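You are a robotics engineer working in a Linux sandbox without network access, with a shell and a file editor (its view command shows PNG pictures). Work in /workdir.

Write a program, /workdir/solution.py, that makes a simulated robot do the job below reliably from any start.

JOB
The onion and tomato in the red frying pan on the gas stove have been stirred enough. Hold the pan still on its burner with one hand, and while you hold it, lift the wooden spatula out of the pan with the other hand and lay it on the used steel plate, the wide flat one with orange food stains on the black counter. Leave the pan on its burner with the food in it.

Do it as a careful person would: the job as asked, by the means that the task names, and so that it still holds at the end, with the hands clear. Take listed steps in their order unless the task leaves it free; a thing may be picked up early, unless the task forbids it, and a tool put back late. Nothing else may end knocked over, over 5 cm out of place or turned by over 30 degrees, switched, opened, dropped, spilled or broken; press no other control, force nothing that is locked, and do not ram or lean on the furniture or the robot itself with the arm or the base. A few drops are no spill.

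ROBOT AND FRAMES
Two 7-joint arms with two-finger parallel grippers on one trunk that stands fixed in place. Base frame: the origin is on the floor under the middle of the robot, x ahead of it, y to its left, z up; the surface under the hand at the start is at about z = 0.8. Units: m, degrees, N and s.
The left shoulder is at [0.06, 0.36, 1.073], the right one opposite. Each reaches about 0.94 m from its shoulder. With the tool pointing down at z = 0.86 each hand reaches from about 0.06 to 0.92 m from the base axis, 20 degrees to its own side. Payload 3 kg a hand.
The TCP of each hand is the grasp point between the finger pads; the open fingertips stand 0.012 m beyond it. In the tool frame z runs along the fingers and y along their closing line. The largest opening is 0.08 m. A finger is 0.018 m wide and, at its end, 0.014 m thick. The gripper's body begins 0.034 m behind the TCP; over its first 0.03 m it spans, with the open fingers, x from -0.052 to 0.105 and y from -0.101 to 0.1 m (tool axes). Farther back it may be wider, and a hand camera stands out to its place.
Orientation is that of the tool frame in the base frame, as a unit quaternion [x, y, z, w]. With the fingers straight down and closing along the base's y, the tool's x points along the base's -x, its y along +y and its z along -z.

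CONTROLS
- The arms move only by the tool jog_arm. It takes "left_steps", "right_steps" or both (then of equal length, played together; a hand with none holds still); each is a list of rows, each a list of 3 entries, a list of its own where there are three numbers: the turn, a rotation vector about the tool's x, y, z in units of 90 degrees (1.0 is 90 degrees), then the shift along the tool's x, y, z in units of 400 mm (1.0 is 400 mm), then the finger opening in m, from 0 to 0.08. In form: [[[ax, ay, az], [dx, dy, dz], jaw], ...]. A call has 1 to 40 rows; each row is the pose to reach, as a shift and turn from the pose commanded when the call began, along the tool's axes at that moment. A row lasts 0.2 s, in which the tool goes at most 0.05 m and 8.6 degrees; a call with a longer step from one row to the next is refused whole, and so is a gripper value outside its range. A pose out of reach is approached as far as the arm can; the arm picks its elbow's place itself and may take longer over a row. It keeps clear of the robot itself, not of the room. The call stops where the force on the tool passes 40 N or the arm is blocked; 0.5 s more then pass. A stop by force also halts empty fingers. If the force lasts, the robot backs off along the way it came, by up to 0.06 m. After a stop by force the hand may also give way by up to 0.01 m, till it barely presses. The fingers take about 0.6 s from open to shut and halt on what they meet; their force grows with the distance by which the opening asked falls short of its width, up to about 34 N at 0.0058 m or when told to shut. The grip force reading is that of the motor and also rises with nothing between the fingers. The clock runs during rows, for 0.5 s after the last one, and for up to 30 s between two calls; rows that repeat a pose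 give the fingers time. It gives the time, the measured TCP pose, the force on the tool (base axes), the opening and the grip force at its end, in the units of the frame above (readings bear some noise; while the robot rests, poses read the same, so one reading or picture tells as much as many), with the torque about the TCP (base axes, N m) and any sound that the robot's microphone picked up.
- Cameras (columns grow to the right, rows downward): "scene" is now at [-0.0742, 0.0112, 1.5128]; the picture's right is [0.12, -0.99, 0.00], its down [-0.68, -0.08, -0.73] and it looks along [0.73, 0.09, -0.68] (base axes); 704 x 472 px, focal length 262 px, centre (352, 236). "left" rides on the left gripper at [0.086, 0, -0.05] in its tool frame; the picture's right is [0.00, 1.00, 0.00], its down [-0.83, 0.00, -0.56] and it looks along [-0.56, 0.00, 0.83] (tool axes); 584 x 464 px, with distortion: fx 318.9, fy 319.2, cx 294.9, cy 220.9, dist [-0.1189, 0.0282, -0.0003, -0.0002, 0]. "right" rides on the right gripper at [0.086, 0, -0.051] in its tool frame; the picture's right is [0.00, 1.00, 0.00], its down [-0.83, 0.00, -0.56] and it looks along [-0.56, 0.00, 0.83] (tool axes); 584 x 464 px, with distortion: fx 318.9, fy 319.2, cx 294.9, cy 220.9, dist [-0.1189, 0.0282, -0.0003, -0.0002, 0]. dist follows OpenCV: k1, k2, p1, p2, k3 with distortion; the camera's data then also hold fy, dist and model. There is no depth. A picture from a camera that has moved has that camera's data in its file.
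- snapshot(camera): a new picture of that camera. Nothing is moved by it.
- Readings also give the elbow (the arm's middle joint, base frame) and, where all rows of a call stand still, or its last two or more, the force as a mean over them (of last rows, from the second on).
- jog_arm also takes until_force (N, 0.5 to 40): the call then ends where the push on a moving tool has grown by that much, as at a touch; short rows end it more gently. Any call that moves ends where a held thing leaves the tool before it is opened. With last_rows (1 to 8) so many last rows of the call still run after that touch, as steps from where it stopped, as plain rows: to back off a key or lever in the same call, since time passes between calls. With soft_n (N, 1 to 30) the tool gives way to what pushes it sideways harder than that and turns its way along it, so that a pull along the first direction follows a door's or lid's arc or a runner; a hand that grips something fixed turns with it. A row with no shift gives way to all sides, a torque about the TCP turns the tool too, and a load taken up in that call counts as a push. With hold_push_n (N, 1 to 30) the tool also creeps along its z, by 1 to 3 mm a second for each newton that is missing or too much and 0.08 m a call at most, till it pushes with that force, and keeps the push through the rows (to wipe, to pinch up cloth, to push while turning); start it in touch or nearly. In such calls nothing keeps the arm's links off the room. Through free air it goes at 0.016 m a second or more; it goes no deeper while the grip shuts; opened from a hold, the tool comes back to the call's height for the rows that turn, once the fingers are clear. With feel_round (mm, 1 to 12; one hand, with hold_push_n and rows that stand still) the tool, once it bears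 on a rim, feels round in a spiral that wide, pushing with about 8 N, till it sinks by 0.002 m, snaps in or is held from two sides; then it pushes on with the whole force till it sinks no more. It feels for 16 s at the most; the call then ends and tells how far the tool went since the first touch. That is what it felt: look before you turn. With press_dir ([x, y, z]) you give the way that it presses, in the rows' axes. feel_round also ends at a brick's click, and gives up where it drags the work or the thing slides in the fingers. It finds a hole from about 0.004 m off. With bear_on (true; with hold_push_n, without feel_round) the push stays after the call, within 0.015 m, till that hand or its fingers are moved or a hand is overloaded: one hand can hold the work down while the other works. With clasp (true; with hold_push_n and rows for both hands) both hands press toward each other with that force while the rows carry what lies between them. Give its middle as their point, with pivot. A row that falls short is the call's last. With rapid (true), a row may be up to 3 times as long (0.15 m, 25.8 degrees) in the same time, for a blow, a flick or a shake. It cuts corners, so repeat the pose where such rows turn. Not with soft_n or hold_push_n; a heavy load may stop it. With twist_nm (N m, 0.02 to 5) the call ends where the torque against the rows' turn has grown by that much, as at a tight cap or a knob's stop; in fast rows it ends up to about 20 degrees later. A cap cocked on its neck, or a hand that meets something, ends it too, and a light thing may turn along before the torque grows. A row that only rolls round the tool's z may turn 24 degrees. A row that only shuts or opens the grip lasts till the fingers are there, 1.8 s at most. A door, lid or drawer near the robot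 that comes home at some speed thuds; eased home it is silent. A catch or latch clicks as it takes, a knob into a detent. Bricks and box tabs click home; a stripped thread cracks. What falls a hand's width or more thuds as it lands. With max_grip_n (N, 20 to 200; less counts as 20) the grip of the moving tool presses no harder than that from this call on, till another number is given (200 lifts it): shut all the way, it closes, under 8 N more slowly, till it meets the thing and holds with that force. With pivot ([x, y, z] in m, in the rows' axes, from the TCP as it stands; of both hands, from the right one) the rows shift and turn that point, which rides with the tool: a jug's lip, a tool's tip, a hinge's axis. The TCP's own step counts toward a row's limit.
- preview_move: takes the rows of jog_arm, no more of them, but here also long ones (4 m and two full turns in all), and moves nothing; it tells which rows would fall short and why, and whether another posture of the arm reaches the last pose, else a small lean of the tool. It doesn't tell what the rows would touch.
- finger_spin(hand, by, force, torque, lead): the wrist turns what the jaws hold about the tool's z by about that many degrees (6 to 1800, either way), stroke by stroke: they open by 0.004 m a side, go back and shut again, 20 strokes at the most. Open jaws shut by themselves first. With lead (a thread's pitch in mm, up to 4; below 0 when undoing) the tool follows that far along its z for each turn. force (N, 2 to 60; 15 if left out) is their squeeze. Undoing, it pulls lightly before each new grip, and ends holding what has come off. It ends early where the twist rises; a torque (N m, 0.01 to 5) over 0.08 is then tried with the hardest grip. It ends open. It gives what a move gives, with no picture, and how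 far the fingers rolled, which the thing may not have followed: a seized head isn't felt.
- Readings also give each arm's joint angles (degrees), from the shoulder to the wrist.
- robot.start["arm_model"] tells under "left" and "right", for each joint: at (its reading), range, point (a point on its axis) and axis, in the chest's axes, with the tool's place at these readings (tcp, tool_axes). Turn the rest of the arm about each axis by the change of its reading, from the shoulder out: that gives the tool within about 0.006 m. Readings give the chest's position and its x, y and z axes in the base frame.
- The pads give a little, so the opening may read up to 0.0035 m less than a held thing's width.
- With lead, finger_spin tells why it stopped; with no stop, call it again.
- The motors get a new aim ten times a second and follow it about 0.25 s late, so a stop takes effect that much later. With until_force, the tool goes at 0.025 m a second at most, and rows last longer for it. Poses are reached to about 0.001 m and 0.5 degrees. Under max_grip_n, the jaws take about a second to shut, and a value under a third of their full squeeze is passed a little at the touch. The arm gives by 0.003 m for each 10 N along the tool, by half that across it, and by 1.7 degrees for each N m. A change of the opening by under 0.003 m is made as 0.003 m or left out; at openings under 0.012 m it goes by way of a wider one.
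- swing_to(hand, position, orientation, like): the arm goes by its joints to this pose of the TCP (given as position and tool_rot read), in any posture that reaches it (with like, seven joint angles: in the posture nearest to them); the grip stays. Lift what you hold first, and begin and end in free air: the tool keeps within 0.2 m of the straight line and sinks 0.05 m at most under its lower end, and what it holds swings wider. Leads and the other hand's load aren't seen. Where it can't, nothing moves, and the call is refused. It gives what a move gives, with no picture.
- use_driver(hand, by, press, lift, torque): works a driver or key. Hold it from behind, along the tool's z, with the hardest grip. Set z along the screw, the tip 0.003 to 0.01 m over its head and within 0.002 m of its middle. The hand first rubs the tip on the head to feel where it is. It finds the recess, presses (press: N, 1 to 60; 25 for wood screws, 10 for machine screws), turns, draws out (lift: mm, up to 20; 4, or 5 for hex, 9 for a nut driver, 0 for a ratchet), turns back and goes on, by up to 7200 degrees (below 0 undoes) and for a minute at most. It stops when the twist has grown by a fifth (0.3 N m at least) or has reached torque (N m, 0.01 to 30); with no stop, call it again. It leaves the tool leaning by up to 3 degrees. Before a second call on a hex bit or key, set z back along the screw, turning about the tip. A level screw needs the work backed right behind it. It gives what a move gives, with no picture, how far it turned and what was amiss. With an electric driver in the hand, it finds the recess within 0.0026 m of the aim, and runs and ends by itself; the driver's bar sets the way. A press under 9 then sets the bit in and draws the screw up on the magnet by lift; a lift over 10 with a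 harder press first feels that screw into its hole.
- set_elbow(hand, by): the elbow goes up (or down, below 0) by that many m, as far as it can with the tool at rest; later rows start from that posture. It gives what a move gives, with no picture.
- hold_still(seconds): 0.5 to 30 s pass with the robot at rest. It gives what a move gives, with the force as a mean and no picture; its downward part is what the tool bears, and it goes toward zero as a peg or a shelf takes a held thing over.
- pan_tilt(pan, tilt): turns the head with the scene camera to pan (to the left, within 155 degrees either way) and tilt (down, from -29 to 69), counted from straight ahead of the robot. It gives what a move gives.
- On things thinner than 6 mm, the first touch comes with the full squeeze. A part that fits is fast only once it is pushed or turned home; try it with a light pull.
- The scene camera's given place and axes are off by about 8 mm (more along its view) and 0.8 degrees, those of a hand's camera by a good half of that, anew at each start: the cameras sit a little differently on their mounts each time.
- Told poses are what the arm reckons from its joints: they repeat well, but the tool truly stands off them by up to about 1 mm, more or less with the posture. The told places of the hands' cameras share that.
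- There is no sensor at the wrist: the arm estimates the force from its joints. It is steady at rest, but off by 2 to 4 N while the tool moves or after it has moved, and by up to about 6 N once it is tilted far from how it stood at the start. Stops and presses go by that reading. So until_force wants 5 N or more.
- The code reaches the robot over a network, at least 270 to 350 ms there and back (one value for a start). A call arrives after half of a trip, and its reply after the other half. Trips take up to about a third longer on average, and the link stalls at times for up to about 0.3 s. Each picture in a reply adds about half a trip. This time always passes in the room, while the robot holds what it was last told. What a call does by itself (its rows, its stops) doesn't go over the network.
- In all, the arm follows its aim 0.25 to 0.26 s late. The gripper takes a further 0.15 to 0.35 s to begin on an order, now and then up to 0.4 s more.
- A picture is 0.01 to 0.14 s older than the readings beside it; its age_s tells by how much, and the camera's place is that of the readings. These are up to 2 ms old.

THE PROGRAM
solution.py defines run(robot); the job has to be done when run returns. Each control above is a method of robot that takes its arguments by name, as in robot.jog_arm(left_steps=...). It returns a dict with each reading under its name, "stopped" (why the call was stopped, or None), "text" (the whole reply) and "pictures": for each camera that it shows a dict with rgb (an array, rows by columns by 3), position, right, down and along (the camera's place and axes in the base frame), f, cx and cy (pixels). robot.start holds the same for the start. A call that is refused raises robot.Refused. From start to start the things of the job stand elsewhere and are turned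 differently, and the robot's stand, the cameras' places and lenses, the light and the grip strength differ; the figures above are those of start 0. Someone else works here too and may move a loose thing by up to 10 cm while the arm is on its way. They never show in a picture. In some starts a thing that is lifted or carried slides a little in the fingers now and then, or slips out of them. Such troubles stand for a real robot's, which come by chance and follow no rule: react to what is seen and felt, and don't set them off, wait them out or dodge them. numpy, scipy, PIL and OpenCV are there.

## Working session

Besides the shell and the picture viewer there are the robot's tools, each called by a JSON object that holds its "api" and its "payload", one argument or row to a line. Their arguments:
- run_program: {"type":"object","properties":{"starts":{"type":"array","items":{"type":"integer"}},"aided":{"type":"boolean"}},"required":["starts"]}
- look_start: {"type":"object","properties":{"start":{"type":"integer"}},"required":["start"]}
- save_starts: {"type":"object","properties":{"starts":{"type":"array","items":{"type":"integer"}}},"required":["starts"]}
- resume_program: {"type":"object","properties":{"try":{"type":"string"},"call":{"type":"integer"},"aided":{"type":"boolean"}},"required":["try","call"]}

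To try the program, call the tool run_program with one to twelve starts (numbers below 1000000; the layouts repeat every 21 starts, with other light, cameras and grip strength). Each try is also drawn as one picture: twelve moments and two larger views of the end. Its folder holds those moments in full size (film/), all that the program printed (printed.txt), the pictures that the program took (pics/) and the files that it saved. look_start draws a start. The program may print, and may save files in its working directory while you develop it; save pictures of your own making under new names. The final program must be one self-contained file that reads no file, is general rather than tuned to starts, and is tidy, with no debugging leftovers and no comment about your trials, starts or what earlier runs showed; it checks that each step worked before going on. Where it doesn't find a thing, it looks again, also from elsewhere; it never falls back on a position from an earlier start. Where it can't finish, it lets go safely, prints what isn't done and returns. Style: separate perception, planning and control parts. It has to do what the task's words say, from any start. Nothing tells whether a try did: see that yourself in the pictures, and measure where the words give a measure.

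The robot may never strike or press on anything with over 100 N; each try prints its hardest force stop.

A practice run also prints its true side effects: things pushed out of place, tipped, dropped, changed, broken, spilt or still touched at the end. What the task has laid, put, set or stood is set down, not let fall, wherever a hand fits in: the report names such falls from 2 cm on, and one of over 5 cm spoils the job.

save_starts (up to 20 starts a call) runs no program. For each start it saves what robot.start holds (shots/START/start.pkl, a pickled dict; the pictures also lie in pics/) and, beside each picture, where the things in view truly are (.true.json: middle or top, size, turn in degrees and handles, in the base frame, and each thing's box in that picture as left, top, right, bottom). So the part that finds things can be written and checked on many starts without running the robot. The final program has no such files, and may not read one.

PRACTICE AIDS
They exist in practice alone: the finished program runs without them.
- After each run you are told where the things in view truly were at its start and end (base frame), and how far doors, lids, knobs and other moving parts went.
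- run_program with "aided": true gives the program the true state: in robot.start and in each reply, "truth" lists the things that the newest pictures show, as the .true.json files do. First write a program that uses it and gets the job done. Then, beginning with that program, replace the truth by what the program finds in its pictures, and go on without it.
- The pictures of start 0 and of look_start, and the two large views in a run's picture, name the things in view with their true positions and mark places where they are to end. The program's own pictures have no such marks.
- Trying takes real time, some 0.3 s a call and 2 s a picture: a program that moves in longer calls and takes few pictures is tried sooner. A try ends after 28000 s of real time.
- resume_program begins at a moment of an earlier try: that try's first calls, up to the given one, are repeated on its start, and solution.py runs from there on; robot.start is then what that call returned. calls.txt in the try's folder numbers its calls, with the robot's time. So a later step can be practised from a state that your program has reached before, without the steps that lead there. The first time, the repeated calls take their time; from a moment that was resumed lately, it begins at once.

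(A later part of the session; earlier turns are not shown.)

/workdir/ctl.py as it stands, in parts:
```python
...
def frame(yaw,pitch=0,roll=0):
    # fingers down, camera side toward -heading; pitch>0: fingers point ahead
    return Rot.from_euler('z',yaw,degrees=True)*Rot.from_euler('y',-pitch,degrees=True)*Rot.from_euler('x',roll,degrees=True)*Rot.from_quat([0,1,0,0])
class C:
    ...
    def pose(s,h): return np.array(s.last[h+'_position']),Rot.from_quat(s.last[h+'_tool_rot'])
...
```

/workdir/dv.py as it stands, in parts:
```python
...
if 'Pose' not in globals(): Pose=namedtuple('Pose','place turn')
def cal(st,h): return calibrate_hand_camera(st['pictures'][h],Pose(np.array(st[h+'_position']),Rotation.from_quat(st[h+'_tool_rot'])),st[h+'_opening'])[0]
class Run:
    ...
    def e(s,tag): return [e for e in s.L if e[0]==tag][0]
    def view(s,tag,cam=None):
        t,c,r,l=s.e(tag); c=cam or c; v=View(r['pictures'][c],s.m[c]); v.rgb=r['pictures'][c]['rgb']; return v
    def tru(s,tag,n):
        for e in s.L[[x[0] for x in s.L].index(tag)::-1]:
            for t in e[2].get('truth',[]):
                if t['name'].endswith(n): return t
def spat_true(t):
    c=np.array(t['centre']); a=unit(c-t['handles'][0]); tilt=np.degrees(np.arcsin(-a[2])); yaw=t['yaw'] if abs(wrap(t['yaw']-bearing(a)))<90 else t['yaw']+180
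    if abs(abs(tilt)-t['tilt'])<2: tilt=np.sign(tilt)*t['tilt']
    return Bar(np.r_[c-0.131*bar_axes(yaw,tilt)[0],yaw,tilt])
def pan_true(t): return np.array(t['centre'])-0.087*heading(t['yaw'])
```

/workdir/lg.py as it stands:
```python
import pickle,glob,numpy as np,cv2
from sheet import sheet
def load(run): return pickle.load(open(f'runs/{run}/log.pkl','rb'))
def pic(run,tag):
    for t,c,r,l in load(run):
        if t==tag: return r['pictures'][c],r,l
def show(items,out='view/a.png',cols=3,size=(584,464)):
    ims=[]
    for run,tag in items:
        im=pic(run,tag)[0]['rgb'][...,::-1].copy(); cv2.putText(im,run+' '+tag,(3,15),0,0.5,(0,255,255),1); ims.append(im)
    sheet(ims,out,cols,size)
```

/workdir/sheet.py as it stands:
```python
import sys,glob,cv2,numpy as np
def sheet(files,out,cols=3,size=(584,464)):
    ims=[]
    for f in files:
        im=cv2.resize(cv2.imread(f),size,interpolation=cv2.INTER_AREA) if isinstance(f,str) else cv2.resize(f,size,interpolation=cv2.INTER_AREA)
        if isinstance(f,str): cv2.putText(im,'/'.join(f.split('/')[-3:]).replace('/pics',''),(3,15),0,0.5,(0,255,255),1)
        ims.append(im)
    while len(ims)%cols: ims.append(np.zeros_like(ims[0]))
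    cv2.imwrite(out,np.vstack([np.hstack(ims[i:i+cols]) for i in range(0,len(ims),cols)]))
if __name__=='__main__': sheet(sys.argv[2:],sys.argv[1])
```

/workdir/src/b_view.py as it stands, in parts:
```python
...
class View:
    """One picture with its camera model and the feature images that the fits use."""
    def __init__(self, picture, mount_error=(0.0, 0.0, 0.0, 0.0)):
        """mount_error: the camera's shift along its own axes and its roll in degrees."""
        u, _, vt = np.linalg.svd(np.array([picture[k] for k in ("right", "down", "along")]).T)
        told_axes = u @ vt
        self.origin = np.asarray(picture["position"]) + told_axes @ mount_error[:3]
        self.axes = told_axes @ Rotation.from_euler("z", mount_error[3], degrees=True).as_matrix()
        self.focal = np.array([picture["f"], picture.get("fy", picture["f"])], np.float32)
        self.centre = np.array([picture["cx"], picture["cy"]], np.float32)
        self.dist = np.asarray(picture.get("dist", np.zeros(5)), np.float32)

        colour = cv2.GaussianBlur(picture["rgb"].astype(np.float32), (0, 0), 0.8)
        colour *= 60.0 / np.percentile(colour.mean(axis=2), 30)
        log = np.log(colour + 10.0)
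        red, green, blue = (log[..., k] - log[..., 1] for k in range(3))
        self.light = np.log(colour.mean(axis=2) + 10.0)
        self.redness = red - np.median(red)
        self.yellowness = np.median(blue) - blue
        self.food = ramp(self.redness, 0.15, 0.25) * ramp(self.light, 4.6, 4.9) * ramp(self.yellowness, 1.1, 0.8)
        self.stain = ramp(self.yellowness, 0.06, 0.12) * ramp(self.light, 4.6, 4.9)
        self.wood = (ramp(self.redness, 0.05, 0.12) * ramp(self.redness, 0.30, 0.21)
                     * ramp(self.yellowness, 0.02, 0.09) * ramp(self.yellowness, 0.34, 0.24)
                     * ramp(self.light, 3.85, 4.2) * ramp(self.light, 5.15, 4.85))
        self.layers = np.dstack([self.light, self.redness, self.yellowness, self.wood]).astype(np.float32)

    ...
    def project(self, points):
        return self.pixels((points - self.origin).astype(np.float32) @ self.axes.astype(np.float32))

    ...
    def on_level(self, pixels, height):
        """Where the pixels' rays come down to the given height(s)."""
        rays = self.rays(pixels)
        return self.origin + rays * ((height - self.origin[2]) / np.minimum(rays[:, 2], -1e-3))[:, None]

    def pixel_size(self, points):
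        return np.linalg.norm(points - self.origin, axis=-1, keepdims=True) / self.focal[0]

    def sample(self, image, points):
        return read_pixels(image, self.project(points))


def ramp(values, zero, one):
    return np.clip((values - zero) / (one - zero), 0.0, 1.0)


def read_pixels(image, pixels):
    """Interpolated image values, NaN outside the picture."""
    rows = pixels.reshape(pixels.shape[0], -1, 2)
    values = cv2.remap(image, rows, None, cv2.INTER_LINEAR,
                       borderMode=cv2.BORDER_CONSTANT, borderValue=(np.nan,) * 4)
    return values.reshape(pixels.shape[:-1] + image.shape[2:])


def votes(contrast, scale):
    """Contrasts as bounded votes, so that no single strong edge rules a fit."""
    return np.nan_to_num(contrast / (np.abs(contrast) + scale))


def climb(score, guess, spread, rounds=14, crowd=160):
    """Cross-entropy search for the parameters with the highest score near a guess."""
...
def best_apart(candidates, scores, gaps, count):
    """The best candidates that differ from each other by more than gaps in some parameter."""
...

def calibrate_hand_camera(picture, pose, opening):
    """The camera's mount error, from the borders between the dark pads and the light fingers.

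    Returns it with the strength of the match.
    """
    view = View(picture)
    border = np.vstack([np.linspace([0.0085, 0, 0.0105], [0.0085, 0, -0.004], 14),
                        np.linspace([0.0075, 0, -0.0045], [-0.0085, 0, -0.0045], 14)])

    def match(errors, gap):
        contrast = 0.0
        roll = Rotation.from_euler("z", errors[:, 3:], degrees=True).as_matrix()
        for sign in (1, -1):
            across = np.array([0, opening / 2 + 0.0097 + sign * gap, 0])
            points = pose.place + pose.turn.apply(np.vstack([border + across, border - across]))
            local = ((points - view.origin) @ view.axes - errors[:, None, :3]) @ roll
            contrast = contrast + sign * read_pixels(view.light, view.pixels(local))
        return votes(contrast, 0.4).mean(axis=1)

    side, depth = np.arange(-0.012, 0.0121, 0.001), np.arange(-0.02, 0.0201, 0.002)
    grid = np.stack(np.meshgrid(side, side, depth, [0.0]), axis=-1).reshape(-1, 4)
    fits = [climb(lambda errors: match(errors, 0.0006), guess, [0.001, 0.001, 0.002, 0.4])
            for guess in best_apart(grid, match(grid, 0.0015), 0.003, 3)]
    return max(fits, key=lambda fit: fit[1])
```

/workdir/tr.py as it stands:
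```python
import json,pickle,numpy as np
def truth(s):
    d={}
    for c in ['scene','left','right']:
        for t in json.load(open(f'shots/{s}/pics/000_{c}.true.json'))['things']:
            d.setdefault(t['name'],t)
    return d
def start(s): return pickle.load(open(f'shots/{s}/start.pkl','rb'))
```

View /workdir/view/a.png

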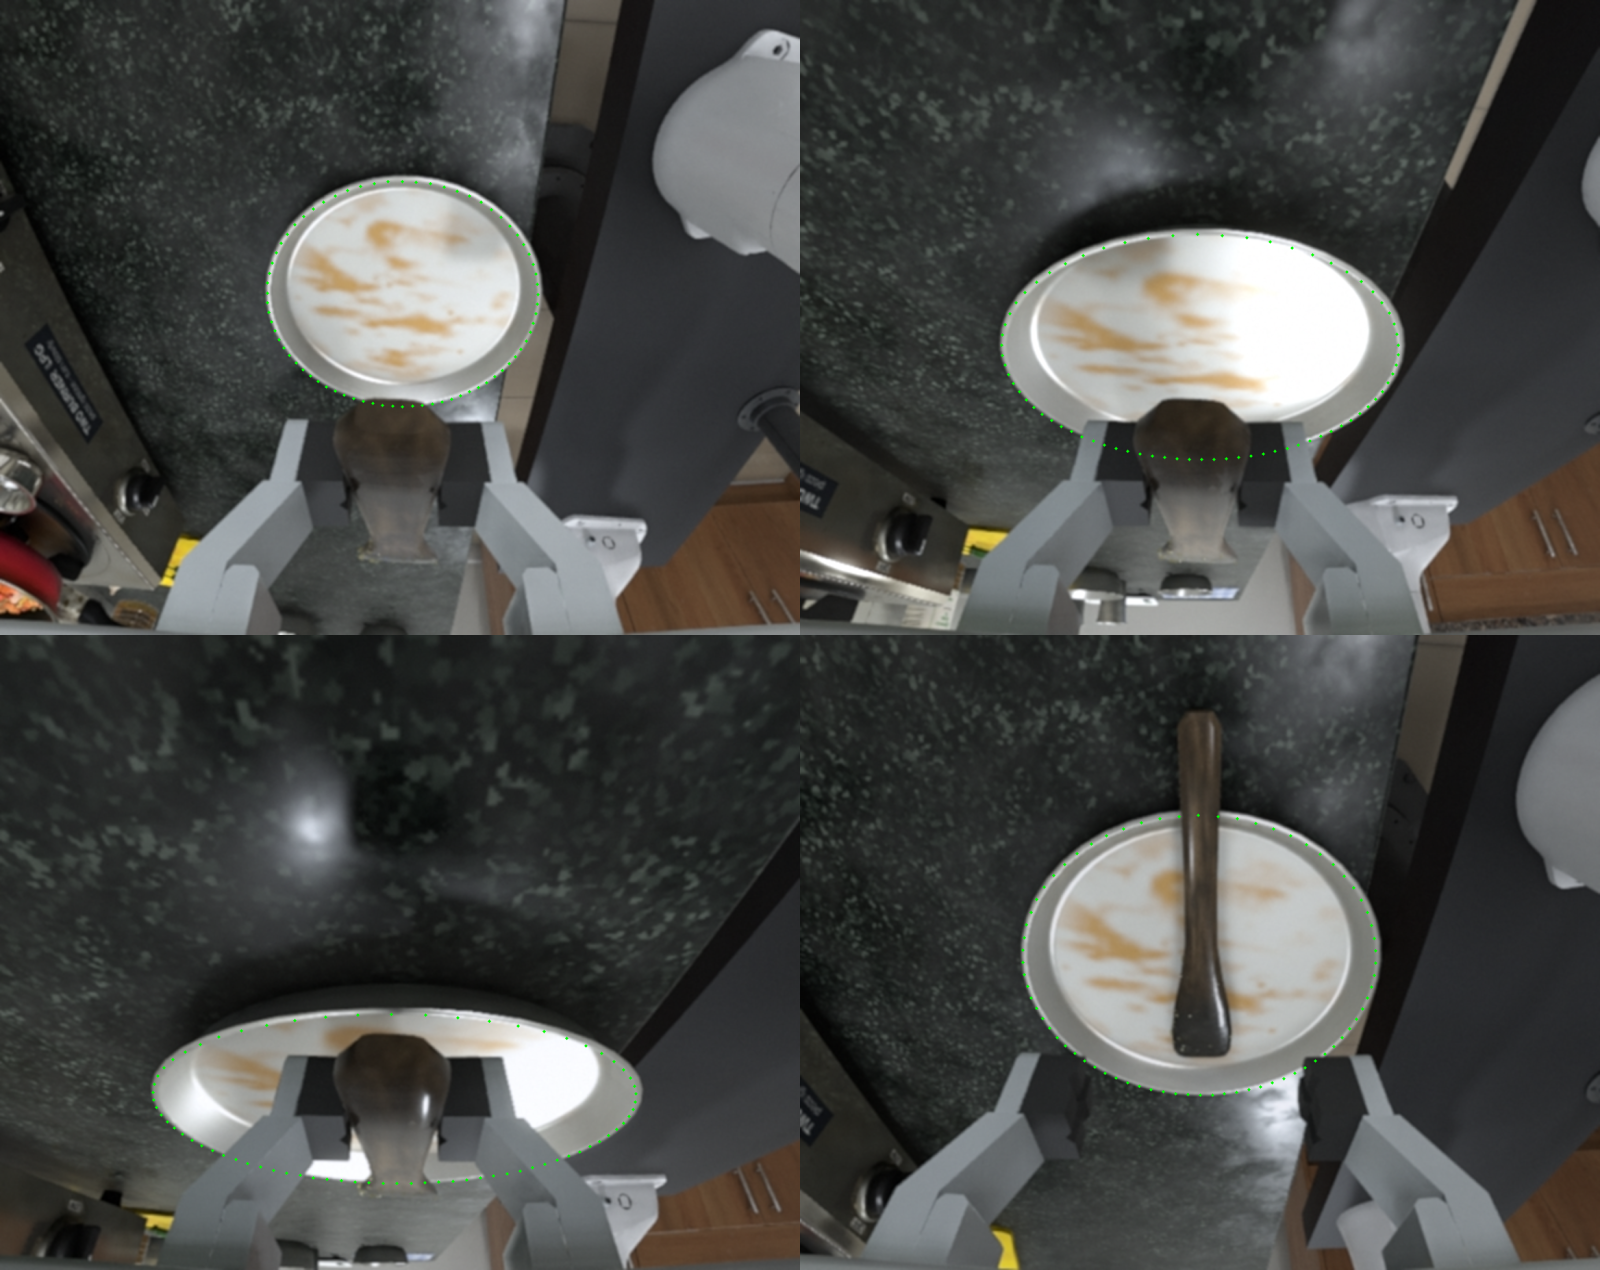

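```bash
cd /workdir; mkdir -p old; cp -r src old/src_v0
cat > src/a_base.py <<'E'
"""Hold the frying pan by its handle and move the wooden spatula to the used plate.

Perception fits outline models of the things to the pictures, planning turns the
results into hand poses, control moves the arms, and the job checks every step.
The left hand holds the pan and the right hand carries the spatula.
Lengths are in metres, angles in degrees, places in the base frame.
"""
from collections import namedtuple

import cv2
import numpy as np
from scipy.spatial.transform import Rotation

UP = np.array([0.0, 0.0, 1.0])
COUNTER_Z = 0.8

# Sizes of the things; their places always come from the pictures.
PAN_RADIUS = 0.117
PAN_DEPTH = 0.047
PAN_HANDLE_REACH = 0.291
PLATE_RADIUS = 0.121
PLATE_RIM_Z = COUNTER_Z + 0.021
SPATULA_LENGTH = 0.262
SPATULA_THICKNESS = 0.008

# A bar's outline: half widths at distances from its free end, and half its thickness.
Shape = namedtuple("Shape", "stations half_widths half_thickness")
PAN_HANDLE = Shape((0.008, 0.025, 0.07, 0.12), (0.0135, 0.0155, 0.0145, 0.0135), 0.010)
SPATULA = Shape((0.008, 0.05, 0.08, 0.13, 0.15, 0.19),
                (0.0099, 0.0099, 0.0094, 0.0095, 0.0109, 0.0166), SPATULA_THICKNESS / 2)

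# A hand's TCP and the rotation of its tool frame.
Pose = namedtuple("Pose", "place turn")
# How a bar sits in the fingers: the TCP's distance from the bar's end, its height over
# the bar's axis, and the angle by which the bar dips when the fingers point down.
Hold = namedtuple("Hold", "station height lean")


class Failure(Exception):
    """A step of the job could not be done."""


def heading(yaw):
    """Level unit vector(s) in the direction yaw."""
    yaw = np.radians(yaw)
    return np.stack([np.cos(yaw), np.sin(yaw), np.zeros_like(yaw)], axis=-1)


def bearing(vector):
    return np.degrees(np.arctan2(vector[..., 1], vector[..., 0]))


def wrap(angle):
    return (angle + 180.0) % 360.0 - 180.0


def unit(vector):
    return vector / np.linalg.norm(vector, axis=-1, keepdims=True)


def level_distance(a, b):
    return np.linalg.norm(a[..., :2] - b[..., :2], axis=-1)


def ring(count):
    return heading(np.arange(count) * 360.0 / count)


def bar_axes(yaw, dip):
    """Axes along, across and square to a bar that runs toward yaw and sinks by dip."""
    dip = np.radians(dip)[..., None]
    ahead = heading(yaw)
    return (ahead * np.cos(dip) - UP * np.sin(dip), heading(yaw + 90.0),
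            ahead * np.sin(dip) + UP * np.cos(dip))


def bar_params(end, along):
    """Rows of x, y, z, yaw, dip for bars that run from their ends along unit vectors."""
    return np.c_[end, bearing(along), np.degrees(np.arcsin(-along[:, 2]))]


def held_bar_params(pose, holds):
    """The parameters of the bars that a hand at this pose has in these holds."""
    station, height, lean = np.atleast_2d(holds).T
    along, _, normal = (pose.turn.apply(axis * [-1, 1, -1]) for axis in bar_axes(0 * lean, lean))
    return bar_params(pose.place - height[:, None] * normal - station[:, None] * along, along)


class Bar:
    """A handle or shaft: its free end, and the yaw and dip at which it runs on from there."""

    def __init__(self, params):
        self.params = np.array(params, float)
        self.end, self.yaw, self.dip = self.params[:3], wrap(self.params[3]), self.params[4]
        self.along, self.across, self.normal = bar_axes(self.yaw, self.dip)

    def at(self, distance):
        return self.end + np.multiply.outer(distance, self.along)


E
python - <<'E'
s=open('/workdir/src/b_view.py').read()
s=s.replace('''        red, green, blue = (log[..., k] - log[..., 1] for k in range(3))
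''','''        red, blue = log[..., 0] - log[..., 1], log[..., 2] - log[..., 1]
''')
s=s.replace('''        self.food = ramp(self.redness, 0.15, 0.25) * ramp(self.light, 4.6, 4.9) * ramp(self.yellowness, 1.1, 0.8)
        self.stain = ramp(self.yellowness, 0.06, 0.12) * ramp(self.light, 4.6, 4.9)
''','''        bright = ramp(self.light, 4.6, 4.9)
        self.food = bright * ramp(self.redness, 0.15, 0.25) * ramp(self.yellowness, 1.1, 0.8)
        self.stain = bright * ramp(self.redness, 0.06, 0.1) * ramp(self.yellowness, 0.06, 0.12)
        self.steel = ramp(self.light, 4.3, 4.7) * ramp(np.hypot(self.redness, self.yellowness), 0.25, 0.15)
''')
s=s.replace('''    def sample(self, image, points):
        return read_pixels(image, self.project(points))
''','''    def sample(self, image, points):
        return read_pixels(image, self.project(points))

    def share(self, image, points):
        """The mean of a feature image over each row of points."""
        return np.nan_to_num(self.sample(image, points)).mean(axis=1)

    def across_edge(self, points, outward, gap):
        """The layers just inside and just outside an outline, at least 1.5 pixels off it."""
        step = outward * np.maximum(gap, 1.5 * self.pixel_size(points))
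        return self.sample(self.layers, points - step), self.sample(self.layers, points + step)
''')
s=s.replace('''def calibrate_hand_camera(picture, pose, opening):
    """The camera's mount error, from the borders between the dark pads and the light fingers.

    Returns it with the strength of the match.
    """
''','''def in_chunks(score, candidates, size=4000):
    return np.concatenate([score(candidates[k:k + size]) for k in range(0, len(candidates), size)])


def best_fit(fits, least_match):
    """The parameters of the best of some (parameters, match) pairs, or None if it is too weak."""
    params, match = max(fits, key=lambda fit: fit[1], default=(None, least_match))
    return params if match > least_match else None


def calibrate_hand_camera(picture, pose, opening):
    """The camera's mount error, from the borders between the dark pads and the light fingers, or None."""
''')
s=s.replace("    return max(fits, key=lambda fit: fit[1])\n","    return best_fit(fits, 0.5)\n")
s=s.rstrip('\n')+'\n\n\n'
open('/workdir/src/b_view.py','w').write(s)
E
cat > src/c_find.py <<'E'
def disc(radius):
    return np.vstack([ring(6) * 0.3, ring(12) * 0.65, ring(18)]) * radius


def level_grid(x_range, y_range, step, heights):
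    axes = [np.arange(low, high + step / 2, step) for low, high in (x_range, y_range)]
    return np.stack(np.meshgrid(*axes, heights), axis=-1).reshape(-1, 3)


def plate_match(view, centres, gap=0.0, count=72):
    """How well a steel disc of the plate's size stands out from the dark counter."""
    inside, outside = view.across_edge(centres[:, None] + PLATE_RADIUS * ring(count), ring(count), gap)
    steel = view.share(view.steel, centres[:, None] + disc(0.1))
    return votes(inside[..., 0] - outside[..., 0], 0.3).mean(axis=1) * ramp(steel, 0.1, 0.4)


def find_plate(view, near=None):
    """The middle of the plate's rim, or None. Away from a known place it must show its stains."""
    def match(tries):
        return plate_match(view, tries) - ((tries[:, 2] - PLATE_RIM_Z) / 0.03) ** 2

    if near is None:
        grid = level_grid((0.1, 0.95), (-0.7, 0.7), 0.01, [PLATE_RIM_Z])
    else:
        grid = level_grid((-0.16, 0.16), (-0.16, 0.16), 0.008, [0.0]) + near
    fits = [climb(match, guess, [0.005, 0.005, 0.002], rounds=10)
            for guess in best_apart(grid, plate_match(view, grid, 0.012, 36), 0.04, 3)]
    if near is not None:
        return best_fit(fits, 0.3)
    return best_fit([fit for fit in fits if view.share(view.stain, fit[0] + disc(0.07)[None]) > 0.02], 0.42)


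def pan_match(view, centres, gap=0.0, count=72):
    """How well a rim of the pan's size, dark within and light or red without, rings the food."""
    inside, outside = view.across_edge(centres[:, None] + PAN_RADIUS * ring(count), ring(count), gap)
    change = outside - inside
    rim = np.maximum(votes(change[..., 0], 0.3), votes(change[..., 1], 0.15)).mean(axis=1)
    food = view.share(view.food, centres[:, None] + disc(0.05) - 0.5 * PAN_DEPTH * UP)
    return rim * ramp(food, 0.0, 0.3)


def find_pan(views, near=None):
    """The middle of the rim of the pan with the food in it, or None."""
    def match(tries, gap=0.0, count=72):
        return np.mean([pan_match(view, tries, gap, count) for view in views], axis=0)

    if near is None:
        grid = level_grid((0.35, 1.1), (-0.6, 0.6), 0.015, COUNTER_Z + np.arange(0.05, 0.28, 0.02))
    else:
        grid = level_grid((-0.15, 0.15), (-0.15, 0.15), 0.01, np.arange(-0.06, 0.061, 0.015)) + near
    rough = in_chunks(lambda part: match(part, 0.012, 24), grid)
    return best_fit([climb(match, guess, [0.008] * 3) for guess in best_apart(grid, rough, 0.02, 5)], 0.33)


def bar_outline(view, params, shape, count):
    """Points on the silhouettes of bars, with their outward directions: both sides, then the end."""
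    along, across, normal = (axis[:, None] for axis in bar_axes(params[:, 3], params[:, 4]))
    end = params[:, None, :3]
    sight = unit(end - view.origin)
    side = unit(np.cross(along, sight))
    stations = np.linspace(shape.stations[0], shape.stations[-1], count)[:, None]
    width = np.interp(stations, shape.stations, shape.half_widths) * np.abs(dot(side, across))
    height = shape.half_thickness * np.abs(dot(side, normal))
    half = (width ** 1.6 + height ** 1.6) ** (1 / 1.6)
    middle = end + stations * along

    back = unit(np.cross(side, sight))
    back = -back * np.sign(dot(back, along))
    bulge = shape.half_thickness * (1.0 - np.abs(dot(back, along)))
    cap = end + bulge * back + np.linspace(-0.45, 0.45, count // 2)[:, None] * half[:, :1] * side
    points = np.concatenate([middle + half * side, middle - half * side, cap], axis=1)
    outward = np.concatenate([np.broadcast_to(side, middle.shape), np.broadcast_to(-side, middle.shape),
                              np.broadcast_to(back, cap.shape)], axis=1)
    return points, outward


def handle_match(view, params, gap=0.0):
    """How well a black bar stands out."""
    inside, outside = view.across_edge(*bar_outline(view, params, PAN_HANDLE, 30), gap)
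    black = np.nan_to_num(ramp(inside[..., 0], 5.2, 4.4))
    return (black * votes(outside[..., 0] - inside[..., 0], 0.25)).mean(axis=1)


def handles_of(pan, yaws):
    """Parameters of handles that run toward the pan's middle in the directions yaws."""
    return np.c_[pan - PAN_HANDLE_REACH * heading(yaws) + 0.01 * UP, yaws, np.full(len(yaws), 5.0)]


def find_handle(views, pan):
    """The pan's handle as a Bar that every view shows, or None."""
    def match(tries):
        loose = (tries - handles_of(pan, tries[:, 3]))[:, [0, 1, 2, 4]] / [0.03, 0.03, 0.04, 20.0]
        return np.mean([handle_match(view, tries) for view in views], axis=0) - np.sum(loose ** 2, axis=1)

    sweep = handles_of(pan, np.arange(-180.0, 180.0, 0.5))
    rough = sum(handle_match(view, sweep, 0.005) for view in views)
    params = best_fit([climb(match, guess, [0.003, 0.003, 0.004, 0.7, 1.5], rounds=18)
                       for guess in best_apart(sweep, rough, 3.0, 2)], 0.2)
    if params is None or min(handle_match(view, params[None])[0] for view in views) < 0.25:
        return None
    return Bar(params)


def spatula_match(view, params, gap=0.0, count=30):
    """How well a wooden shaft with a free end stands out."""
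    inside, outside = view.across_edge(*bar_outline(view, params, SPATULA, count), gap)
    change = np.linalg.norm((outside - inside)[..., :3] * np.float32([1, 3, 3]), axis=-1)
    return 0.5 * np.nan_to_num(inside[..., 3] * (1.0 + votes(change, 0.3)) - outside[..., 3]).mean(axis=1)


def spatula_guesses(view, count=12000):
    """Spatula poses through pairs of pixels that are joined by a strip of wood."""
    rng = np.random.default_rng(1)
    wood = cv2.blur(view.wood, (5, 5))
    spots = np.argwhere(wood > 0.7)[:, ::-1].astype(np.float32)
    if len(spots) == 0:
        return np.zeros((0, 5))
    first, second = (spots[rng.integers(len(spots), size=30000)] for _ in range(2))
    strip = first[:, None] + np.linspace(0, 1, 12, dtype=np.float32)[:, None] * (second - first)[:, None]
    joined = (read_pixels(wood, strip).min(axis=1) > 0.4) & (np.linalg.norm(second - first, axis=1) > 25)
    if not joined.any():
        return np.zeros((0, 5))
    picks = rng.choice(np.flatnonzero(joined), 4 * count)
    heights = COUNTER_Z + np.maximum(rng.uniform(-0.03, 0.27, len(picks)), SPATULA_THICKNESS / 2)
    upper = view.on_level(first[picks], heights)
    run_length = np.linalg.norm(view.on_level(second[picks], heights) - upper, axis=1)
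    fall = run_length * rng.uniform(-0.2, 0.7, len(picks))
    lower = view.on_level(second[picks], np.maximum(heights - fall, COUNTER_Z))
    span = np.linalg.norm(lower - upper, axis=1)
    along = unit(lower - upper)
    beyond = rng.uniform(0, 1, len(picks)) * (SPATULA.stations[-1] - span)
    params = bar_params(upper - beyond[:, None] * along, along)
    return params[(span > 0.04) & (beyond > 0) & (np.abs(params[:, 4]) < 45) & (params[:, 0] > 0.05)][:count]


def find_spatula(views, near=None):
    """The spatula as a Bar from its handle's end that the last view shows, or None."""
    def match(tries, gap=0.0, count=30):
        return np.mean([spatula_match(view, tries, gap, count) for view in views], axis=0)

    def refine(guesses):
        rough = sorted((climb(lambda tries: match(tries, 0.004, 16), guess, [0.008, 0.008, 0.008, 3, 4], rounds=10)
                        for guess in guesses), key=lambda fit: -fit[1])
        fits = [climb(match, guess, [0.002, 0.002, 0.002, 1, 1.5]) for guess, _ in rough[:2]]
        return best_fit([fit for fit in fits if spatula_match(views[-1], fit[0][None]) > 0.3], 0.35)

    params = None if near is None else refine([near.params])
    if params is None:
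        guesses = np.vstack([spatula_guesses(view) for view in views])
        if len(guesses):
            scores = in_chunks(lambda part: match(part, 0.006, 10), guesses)
            params = refine(best_apart(guesses, scores, [0.03, 0.03, 0.02, 15, 10], 8))
    return None if params is None else Bar(params)


def find_hold(view, pose, hold):
    """How the spatula now sits in the fingers; the given hold if the picture does not tell."""
    def match(tries):
        slide = (tries - hold) / [0.05, 0.05, 50.0]
        return spatula_match(view, held_bar_params(pose, tries)) - np.sum(slide ** 2, axis=1)

    found = best_fit([climb(match, hold, [0.005, 0.004, 4.0])], 0.35)
    return hold if found is None else Hold(*found)


E
python - <<'E'
s=open('/workdir/src/a_base.py').read()
s=s.replace('''def level_distance(a, b):''','''def dot(a, b):
    return np.sum(a * b, axis=-1, keepdims=True)


def level_distance(a, b):''')
open('/workdir/src/a_base.py','w').write(s)
s=open('/workdir/dv.py').read()
s=s.replace("st[h+'_opening'])[0]","st[h+'_opening'])")
open('/workdir/dv.py','w').write(s)
E
cat > t3.py <<'E'
from dv import *
np.set_printoptions(suppress=True,linewidth=200)
t=time.time();E=[]
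for s in range(40):
    st=start0(s);T=truth0(s);v=View(st['pictures']['scene'])
    p=find_plate(v); c=find_pan([v]); tp=pan_true(T['red frying pan']); tp[2]=0.993
    E.append(np.r_[(p-T['used steel plate']['centre'])*1e3 if p is not None else [np.nan]*3, plate_match(v,p[None]) if p is not None else 0,v.share(v.stain,p+disc(.07)[None]),v.share(v.steel,p+disc(.1)[None]),(c-tp)*1e3,pan_match(v,c[None])])
E=np.array(E);print(E.min(0).round(2));print(E.max(0).round(2),time.time()-t)
E
cat > t4.py <<'E'
from dv import *
np.set_printoptions(suppress=True,linewidth=200)
for n in ['006_start2','006_start7','006_start13','006_start19']:
    r=Run(n); print(n)
    T=r.tru('L1','pan'); tp=pan_true(T); tp[2]=0.993
    th=np.array(T['handles'][0])
    for tags in ['L1','L1 L2','L1 L2 L3','L1 L2 L4']:
        vs=[r.view(t) for t in tags.split()]; t0=time.time()
        c=find_pan(vs[:2],tp+0.03); t1=time.time(); b=find_handle(vs,c)
        print('  ',tags,'pan',((c-tp)*1e3).round(1),'handle',b and (((b.at(0.071)-th)@np.array([b.along,b.across,UP]).T*1e3).round(1),b.params[3:].round(1),[handle_match(v,b.params[None])[0].round(2) for v in vs]),round(t1-t0,1),round(time.time()-t1,1))
    for tags in ['L1','L2 L1','R1','R1 R3','E1']:
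        vs=[r.view(t) for t in tags.split()]; t0=time.time(); tb=spat_true(r.tru(tags.split()[-1],'spatula'))
        b=find_spatula(vs)
        print('  ',tags,'spat',b and (((b.at(0.03)-tb.at(0.03))@np.array([tb.along,tb.across,tb.normal]).T*1e3).round(1),b.params.round(3),[spatula_match(v,b.params[None])[0].round(2) for v in vs]),round(time.time()-t0,1))
    for tag in['P1','P2','P3','E1']:
        v=r.view(tag); tp=np.array(r.tru(tag,'plate')['centre']); tp[2]=0.821
        p=find_plate(v,tp+[0.03,0.05,0]); print('  ',tag,None if p is None else (((p-tp)*1e3).round(1),plate_match(v,p[None]).round(2)))
    for tag in['H0','H1','P1','P2','P3']:
        v=r.view(tag); l=r.e(tag)[3]; pose=Pose(np.array(l['right_position']),Rotation.from_quat(l['right_tool_rot']))
        tb=spat_true(r.tru(tag,'spatula')); d=pose.place-tb.end
        a=pose.turn.inv().apply(tb.along)
        h=find_hold(v,pose,Hold(0.03,0.0,17)); print('  ',tag,np.round(h,4),spatula_match(v,held_bar_params(pose,h)).round(2),'true',np.round([d@tb.along,d@tb.normal,np.degrees(np.arctan2(a[2],-a[0]))],4))
E
python t3.py; python t4.py
```

```text
[-22.12 -17.04   8.66   0.68   0.12   0.84 -32.29 -20.77 -23.54   0.58]
[18.68 26.83 14.99  0.81  0.33  0.98 -1.1  27.13 27.01  0.65] 20.223838329315186
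006_start2
   L1 pan [  3.5   0.6 -12.4] handle (array([ -1.8,   2.1, -10.8]), array([-25. ,   5.1]), [np.float32(0.73)]) 0.2 0.1
   L1 L2 pan [-2.4  3.2  0.5] handle (array([-1.4,  0.4, -1.2]), array([-24.6,   6. ]), [np.float32(0.71), np.float32(0.57)]) 0.4 0.2
   L1 L2 L3 pan [-2.4  3.2  0.5] handle (array([-1.5,  0.4, -1.5]), array([-24.8,   6.6]), [np.float32(0.71), np.float32(0.57), np.float32(0.49)]) 0.4 0.2
   L1 L2 L4 pan [-2.4  3.2  0.5] handle (array([-1.4,  0.5, -0.8]), array([-24.7,   6.5]), [np.float32(0.71), np.float32(0.57), np.float32(0.26)]) 0.4 0.2
   L1 spat (array([  2.7,  -7.9, -16.4]), array([ 0.631, -0.048,  1.018, 41.717, 13.16 ]), [np.float32(0.75)]) 0.3
   L2 L1 spat (array([ 1.4,  1.6, -2.7]), array([ 0.627, -0.037,  1.034, 37.966, 18.498]), [np.float32(0.42), np.float32(0.73)]) 0.6
   R1 spat (array([-5.6, -3.1,  1.8]), array([ 0.626, -0.045,  1.041, 39.837, 17.868]), [np.float32(0.69)]) 0.2
   R1 R3 spat (array([ 0.9, -0.1, -5.1]), array([ 0.627, -0.04 ,  1.031, 38.668, 15.18 ]), [np.float32(0.59), np.float32(0.5)]) 0.6
   E1 spat None 0.0
   P1 (array([ 2.3, -0.5,  3.6]), array([0.74], dtype=float32))
   P2 (array([ 0.3, -3.4,  2.7]), array([0.48], dtype=float32))
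   P3 (array([-0.1, -3.7,  1.3]), array([0.41], dtype=float32))
   E1 (array([ 2.1, -0.9,  2.6]), array([0.68], dtype=float32))
   H0 [ 0.03  0.   17.  ] [0.04] true [ 0.03    0.002  17.2549]
   H1 [ 0.03  0.   17.  ] [-0.03] true [-0.025   0.0568 18.8957]
   P1 [ 0.03  0.   17.  ] [0.] true [-0.4054 -0.0946 22.5918]
   P2 [ 0.03  0.   17.  ] [0.] true [-0.3578 -0.239  36.3604]
   P3 [ 0.03  0.   17.  ] [-0.05] true [-0.335  -0.3038 36.3443]
006_start7
   L1 pan [  2.7  -3.4 -11.9] handle (array([-0.1,  2.2, -9.9]), array([-26.1,   5.2]), [np.float32(0.68)]) 0.2 0.1
   L1 L2 pan [  1.8  -3.4 -10.7] handle (array([-1.2,  0.6, -1. ]), array([-25.5,   5. ]), [np.float32(0.6), np.float32(0.58)]) 0.3 0.1
   L1 L2 L3 pan [  1.8  -3.4 -10.7] handle (array([-0.6,  0.5, -1.4]), array([-25.9,   5.7]), [np.float32(0.63), np.float32(0.51), np.float32(0.46)]) 0.3 0.2
   L1 L2 L4 pan [  1.8  -3.4 -10.7] handle (array([-0.8,  0.5, -1.5]), array([-25.7,   5. ]), [np.float32(0.6), np.float32(0.54), np.float32(0.26)]) 0.3 0.2
   L1 spat (array([-0.8,  9.5,  6.5]), array([ 0.572,  0.023,  1.047, 30.805, 25.733]), [np.float32(0.72)]) 0.2
   L2 L1 spat (array([ 0.4,  2.2, -3.9]), array([ 0.575,  0.013,  1.034, 36.594, 18.593]), [np.float32(0.41), np.float32(0.73)]) 0.6
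   R1 spat (array([-7.6, -2.8,  1.3]), array([ 0.575,  0.004,  1.04 , 40.02 , 18.897]), [np.float32(0.73)]) 0.2
   R1 R3 spat (array([-3.2,  0.2, -3.2]), array([ 0.575,  0.009,  1.034, 38.713, 16.896]), [np.float32(0.69), np.float32(0.55)]) 0.6
   E1 spat (array([-19.5,  21.2,  20.7]), array([ 0.46 , -0.085,  0.843, 53.733, 22.845]), [np.float32(0.77)]) 0.2
   P1 (array([-0.9, -4.6, -1.1]), array([0.79], dtype=float32))
   P2 (array([-1. , -1.9, -2. ]), array([0.62], dtype=float32))
   P3 (array([-0.8,  0. , -1.9]), array([0.54], dtype=float32))
   E1 (array([-1. , -2.6, -2. ]), array([0.74], dtype=float32))
   H0 [ 0.03  0.   17.  ] [0.08] true [ 0.0304 -0.0008 18.892 ]
   H1 [ 0.03  0.   17.  ] [-0.] true [ 0.0192  0.1126 -4.1548]
   P1 [ 0.03  0.   17.  ] [0.] true [-0.0656  0.2677  2.6233]
   P2 [ 0.03  0.   17.  ] [0.] true [-0.0589  0.1165 16.734 ]
   P3 [ 0.03  0.   17.  ] [0.] true [-0.054   0.0457 17.2766]
006_start13
   L1 pan [-5.1 -1.2  5.4] handle (array([-0.3,  0.5,  0.2]), array([-25.7,   6.1]), [np.float32(0.7)]) 0.2 0.1
   L1 L2 pan [-0.8 -2.1 -5.8] handle (array([-0.3,  0.3, -0.2]), array([-25.5,   5. ]), [np.float32(0.68), np.float32(0.53)]) 0.3 0.1
   L1 L2 L3 pan [-0.8 -2.1 -5.8] handle (array([-0.1, -0.3, -1.7]), array([-25.8,   6.6]), [np.float32(0.59), np.float32(0.55), np.float32(0.49)]) 0.3 0.2
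   L1 L2 L4 pan [-0.8 -2.1 -5.8] handle None 0.3 0.2
   L1 spat (array([  2.1, -21.1, -28.7]), array([ 0.686, -0.062,  1.005, 43.357, 10.307]), [np.float32(0.71)]) 0.3
   L2 L1 spat (array([ 0.2, -0.2, -5. ]), array([ 0.676, -0.039,  1.032, 36.315, 18.111]), [np.float32(0.44), np.float32(0.71)]) 0.6
   R1 spat (array([-8.1, -3. ,  1.8]), array([ 0.675, -0.045,  1.042, 40.185, 18.947]), [np.float32(0.65)]) 0.3
   R1 R3 spat (array([-2.6, -0.2, -3.5]), array([ 0.675, -0.041,  1.034, 38.931, 17.215]), [np.float32(0.6), np.float32(0.58)]) 0.6
   E1 spat (array([ 0.9,  0.7, -4.6]), array([ 0.383,  0.008,  0.825, 59.217,  4.438]), [np.float32(0.64)]) 0.3
   P1 (array([-0.8, -1.6,  0.9]), array([0.76], dtype=float32))
   P2 (array([-0.5, -1.1, -0.6]), array([0.5], dtype=float32))
   P3 (array([-0.6, -0.9, -0.9]), array([0.45], dtype=float32))
   E1 (array([-0.4, -0.8,  0. ]), array([0.71], dtype=float32))
   H0 [ 0.03  0.   17.  ] [0.09] true [ 0.0311  0.0018 17.4306]
   H1 [ 0.03  0.   17.  ] [0.02] true [ 0.0313  0.0021 17.5594]
   P1 [ 0.03  0.   17.  ] [0.06] true [ 0.0302  0.0026 20.0023]
   P2 [ 0.03  0.   17.  ] [0.03] true [ 0.0313  0.002  20.7373]
   P3 [ 0.03  0.   17.  ] [0.02] true [ 0.0304  0.0027 20.4677]
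006_start19
   L1 pan [ 28.2  -9.7 -18.4] handle (array([ 30.2,   1.6, -17.6]), array([-24.7,   5.4]), [np.float32(0.56)]) 0.2 0.1
   L1 L2 pan [-2.1  2.1  1.8] handle (array([-0.9, -0.3, -0.2]), array([-24.7,   5.6]), [np.float32(0.69), np.float32(0.6)]) 0.3 0.2
   L1 L2 L3 pan [-2.1  2.1  1.8] handle (array([-1.3, -0. ,  0.2]), array([-25.1,   6.1]), [np.float32(0.7), np.float32(0.57), np.float32(0.44)]) 0.3 0.2
   L1 L2 L4 pan [-2.1  2.1  1.8] handle None 0.3 0.2
   L1 spat (array([ 0.8, -3.1, -7.7]), array([ 0.628, -0.092,  1.03 , 37.045, 18.975]), [np.float32(0.73)]) 0.3
   L2 L1 spat (array([ 0.1,  1.4, -1.5]), array([ 0.626, -0.088,  1.035, 38.302, 17.069]), [np.float32(0.36), np.float32(0.7)]) 0.6
   R1 spat (array([-4.7, -0.7, -0.4]), array([ 0.625, -0.093,  1.037, 39.62 , 18.313]), [np.float32(0.7)]) 0.3
   R1 R3 spat (array([-1.5,  1.1, -3.5]), array([ 0.625, -0.09 ,  1.033, 38.828, 16.889]), [np.float32(0.69), np.float32(0.61)]) 0.7
   E1 spat (array([-3. ,  0.8,  2.1]), array([ 0.358, -0.398,  0.838, 89.604, 14.438]), [np.float32(0.74)]) 0.3
   P1 (array([-0.9, -2.9, -0.9]), array([0.67], dtype=float32))
   P2 (array([-1.3, -1.4, -0.6]), array([0.54], dtype=float32))
   P3 (array([-1.1, -1.1, -0.8]), array([0.48], dtype=float32))
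   E1 (array([-1.1, -1.5, -0.1]), array([0.67], dtype=float32))
   H0 [ 0.03  0.   17.  ] [0.05] true [ 0.0308  0.0001 18.1843]
   H1 [ 0.03  0.   17.  ] [0.01] true [ 0.0305  0.0008 18.2544]
   P1 [ 0.03  0.   17.  ] [0.01] true [ 0.0306  0.0026 18.9188]
   P2 [ 0.03  0.   17.  ] [0.01] true [ 0.0297  0.0006 19.808 ]
   P3 [ 0.03  0.   17.  ] [0.02] true [ 0.0309  0.0007 19.8076]
```

```bash
cd /workdir; ls src; wc -l src/*.py; cat > t8.py <<'E'
from dv import *
np.set_printoptions(suppress=True,linewidth=200)
ims=[]
for n,tag in [('006_start13','H1'),('006_start13','P2'),('006_start19','P1'),('006_start19','P2'),('006_start2','H0'),('006_start7','H0')]:
    r=Run(n); v=r.view(tag); l=r.e(tag)[3]; pose=Pose(np.array(l['right_position']),Rotation.from_quat(l['right_tool_rot']))
    im=cv2.resize(v.rgb[...,::-1].copy(),None,fx=3,fy=3,interpolation=cv2.INTER_CUBIC)
    w=cv2.resize((v.wood*255).astype(np.uint8),None,fx=3,fy=3); w=np.dstack([w]*3)
    for q in v.project(bar_outline(v,held_bar_params(pose,Hold(0.03,0.005,16)),SPATULA,30)[0][0]): cv2.circle(im,tuple(int(x) for x in q*3+1),2,(0,255,0),-1)
    ims+= [im[800:1392,600:1192],w[800:1392,600:1192]]
sheet(ims,'view/a.png',4,(440,440))
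E
python t8.py
```

```text
a_base.py
b_view.py
c_find.py
  104 src/a_base.py
  147 src/b_view.py
  165 src/c_find.py
  416 total
```

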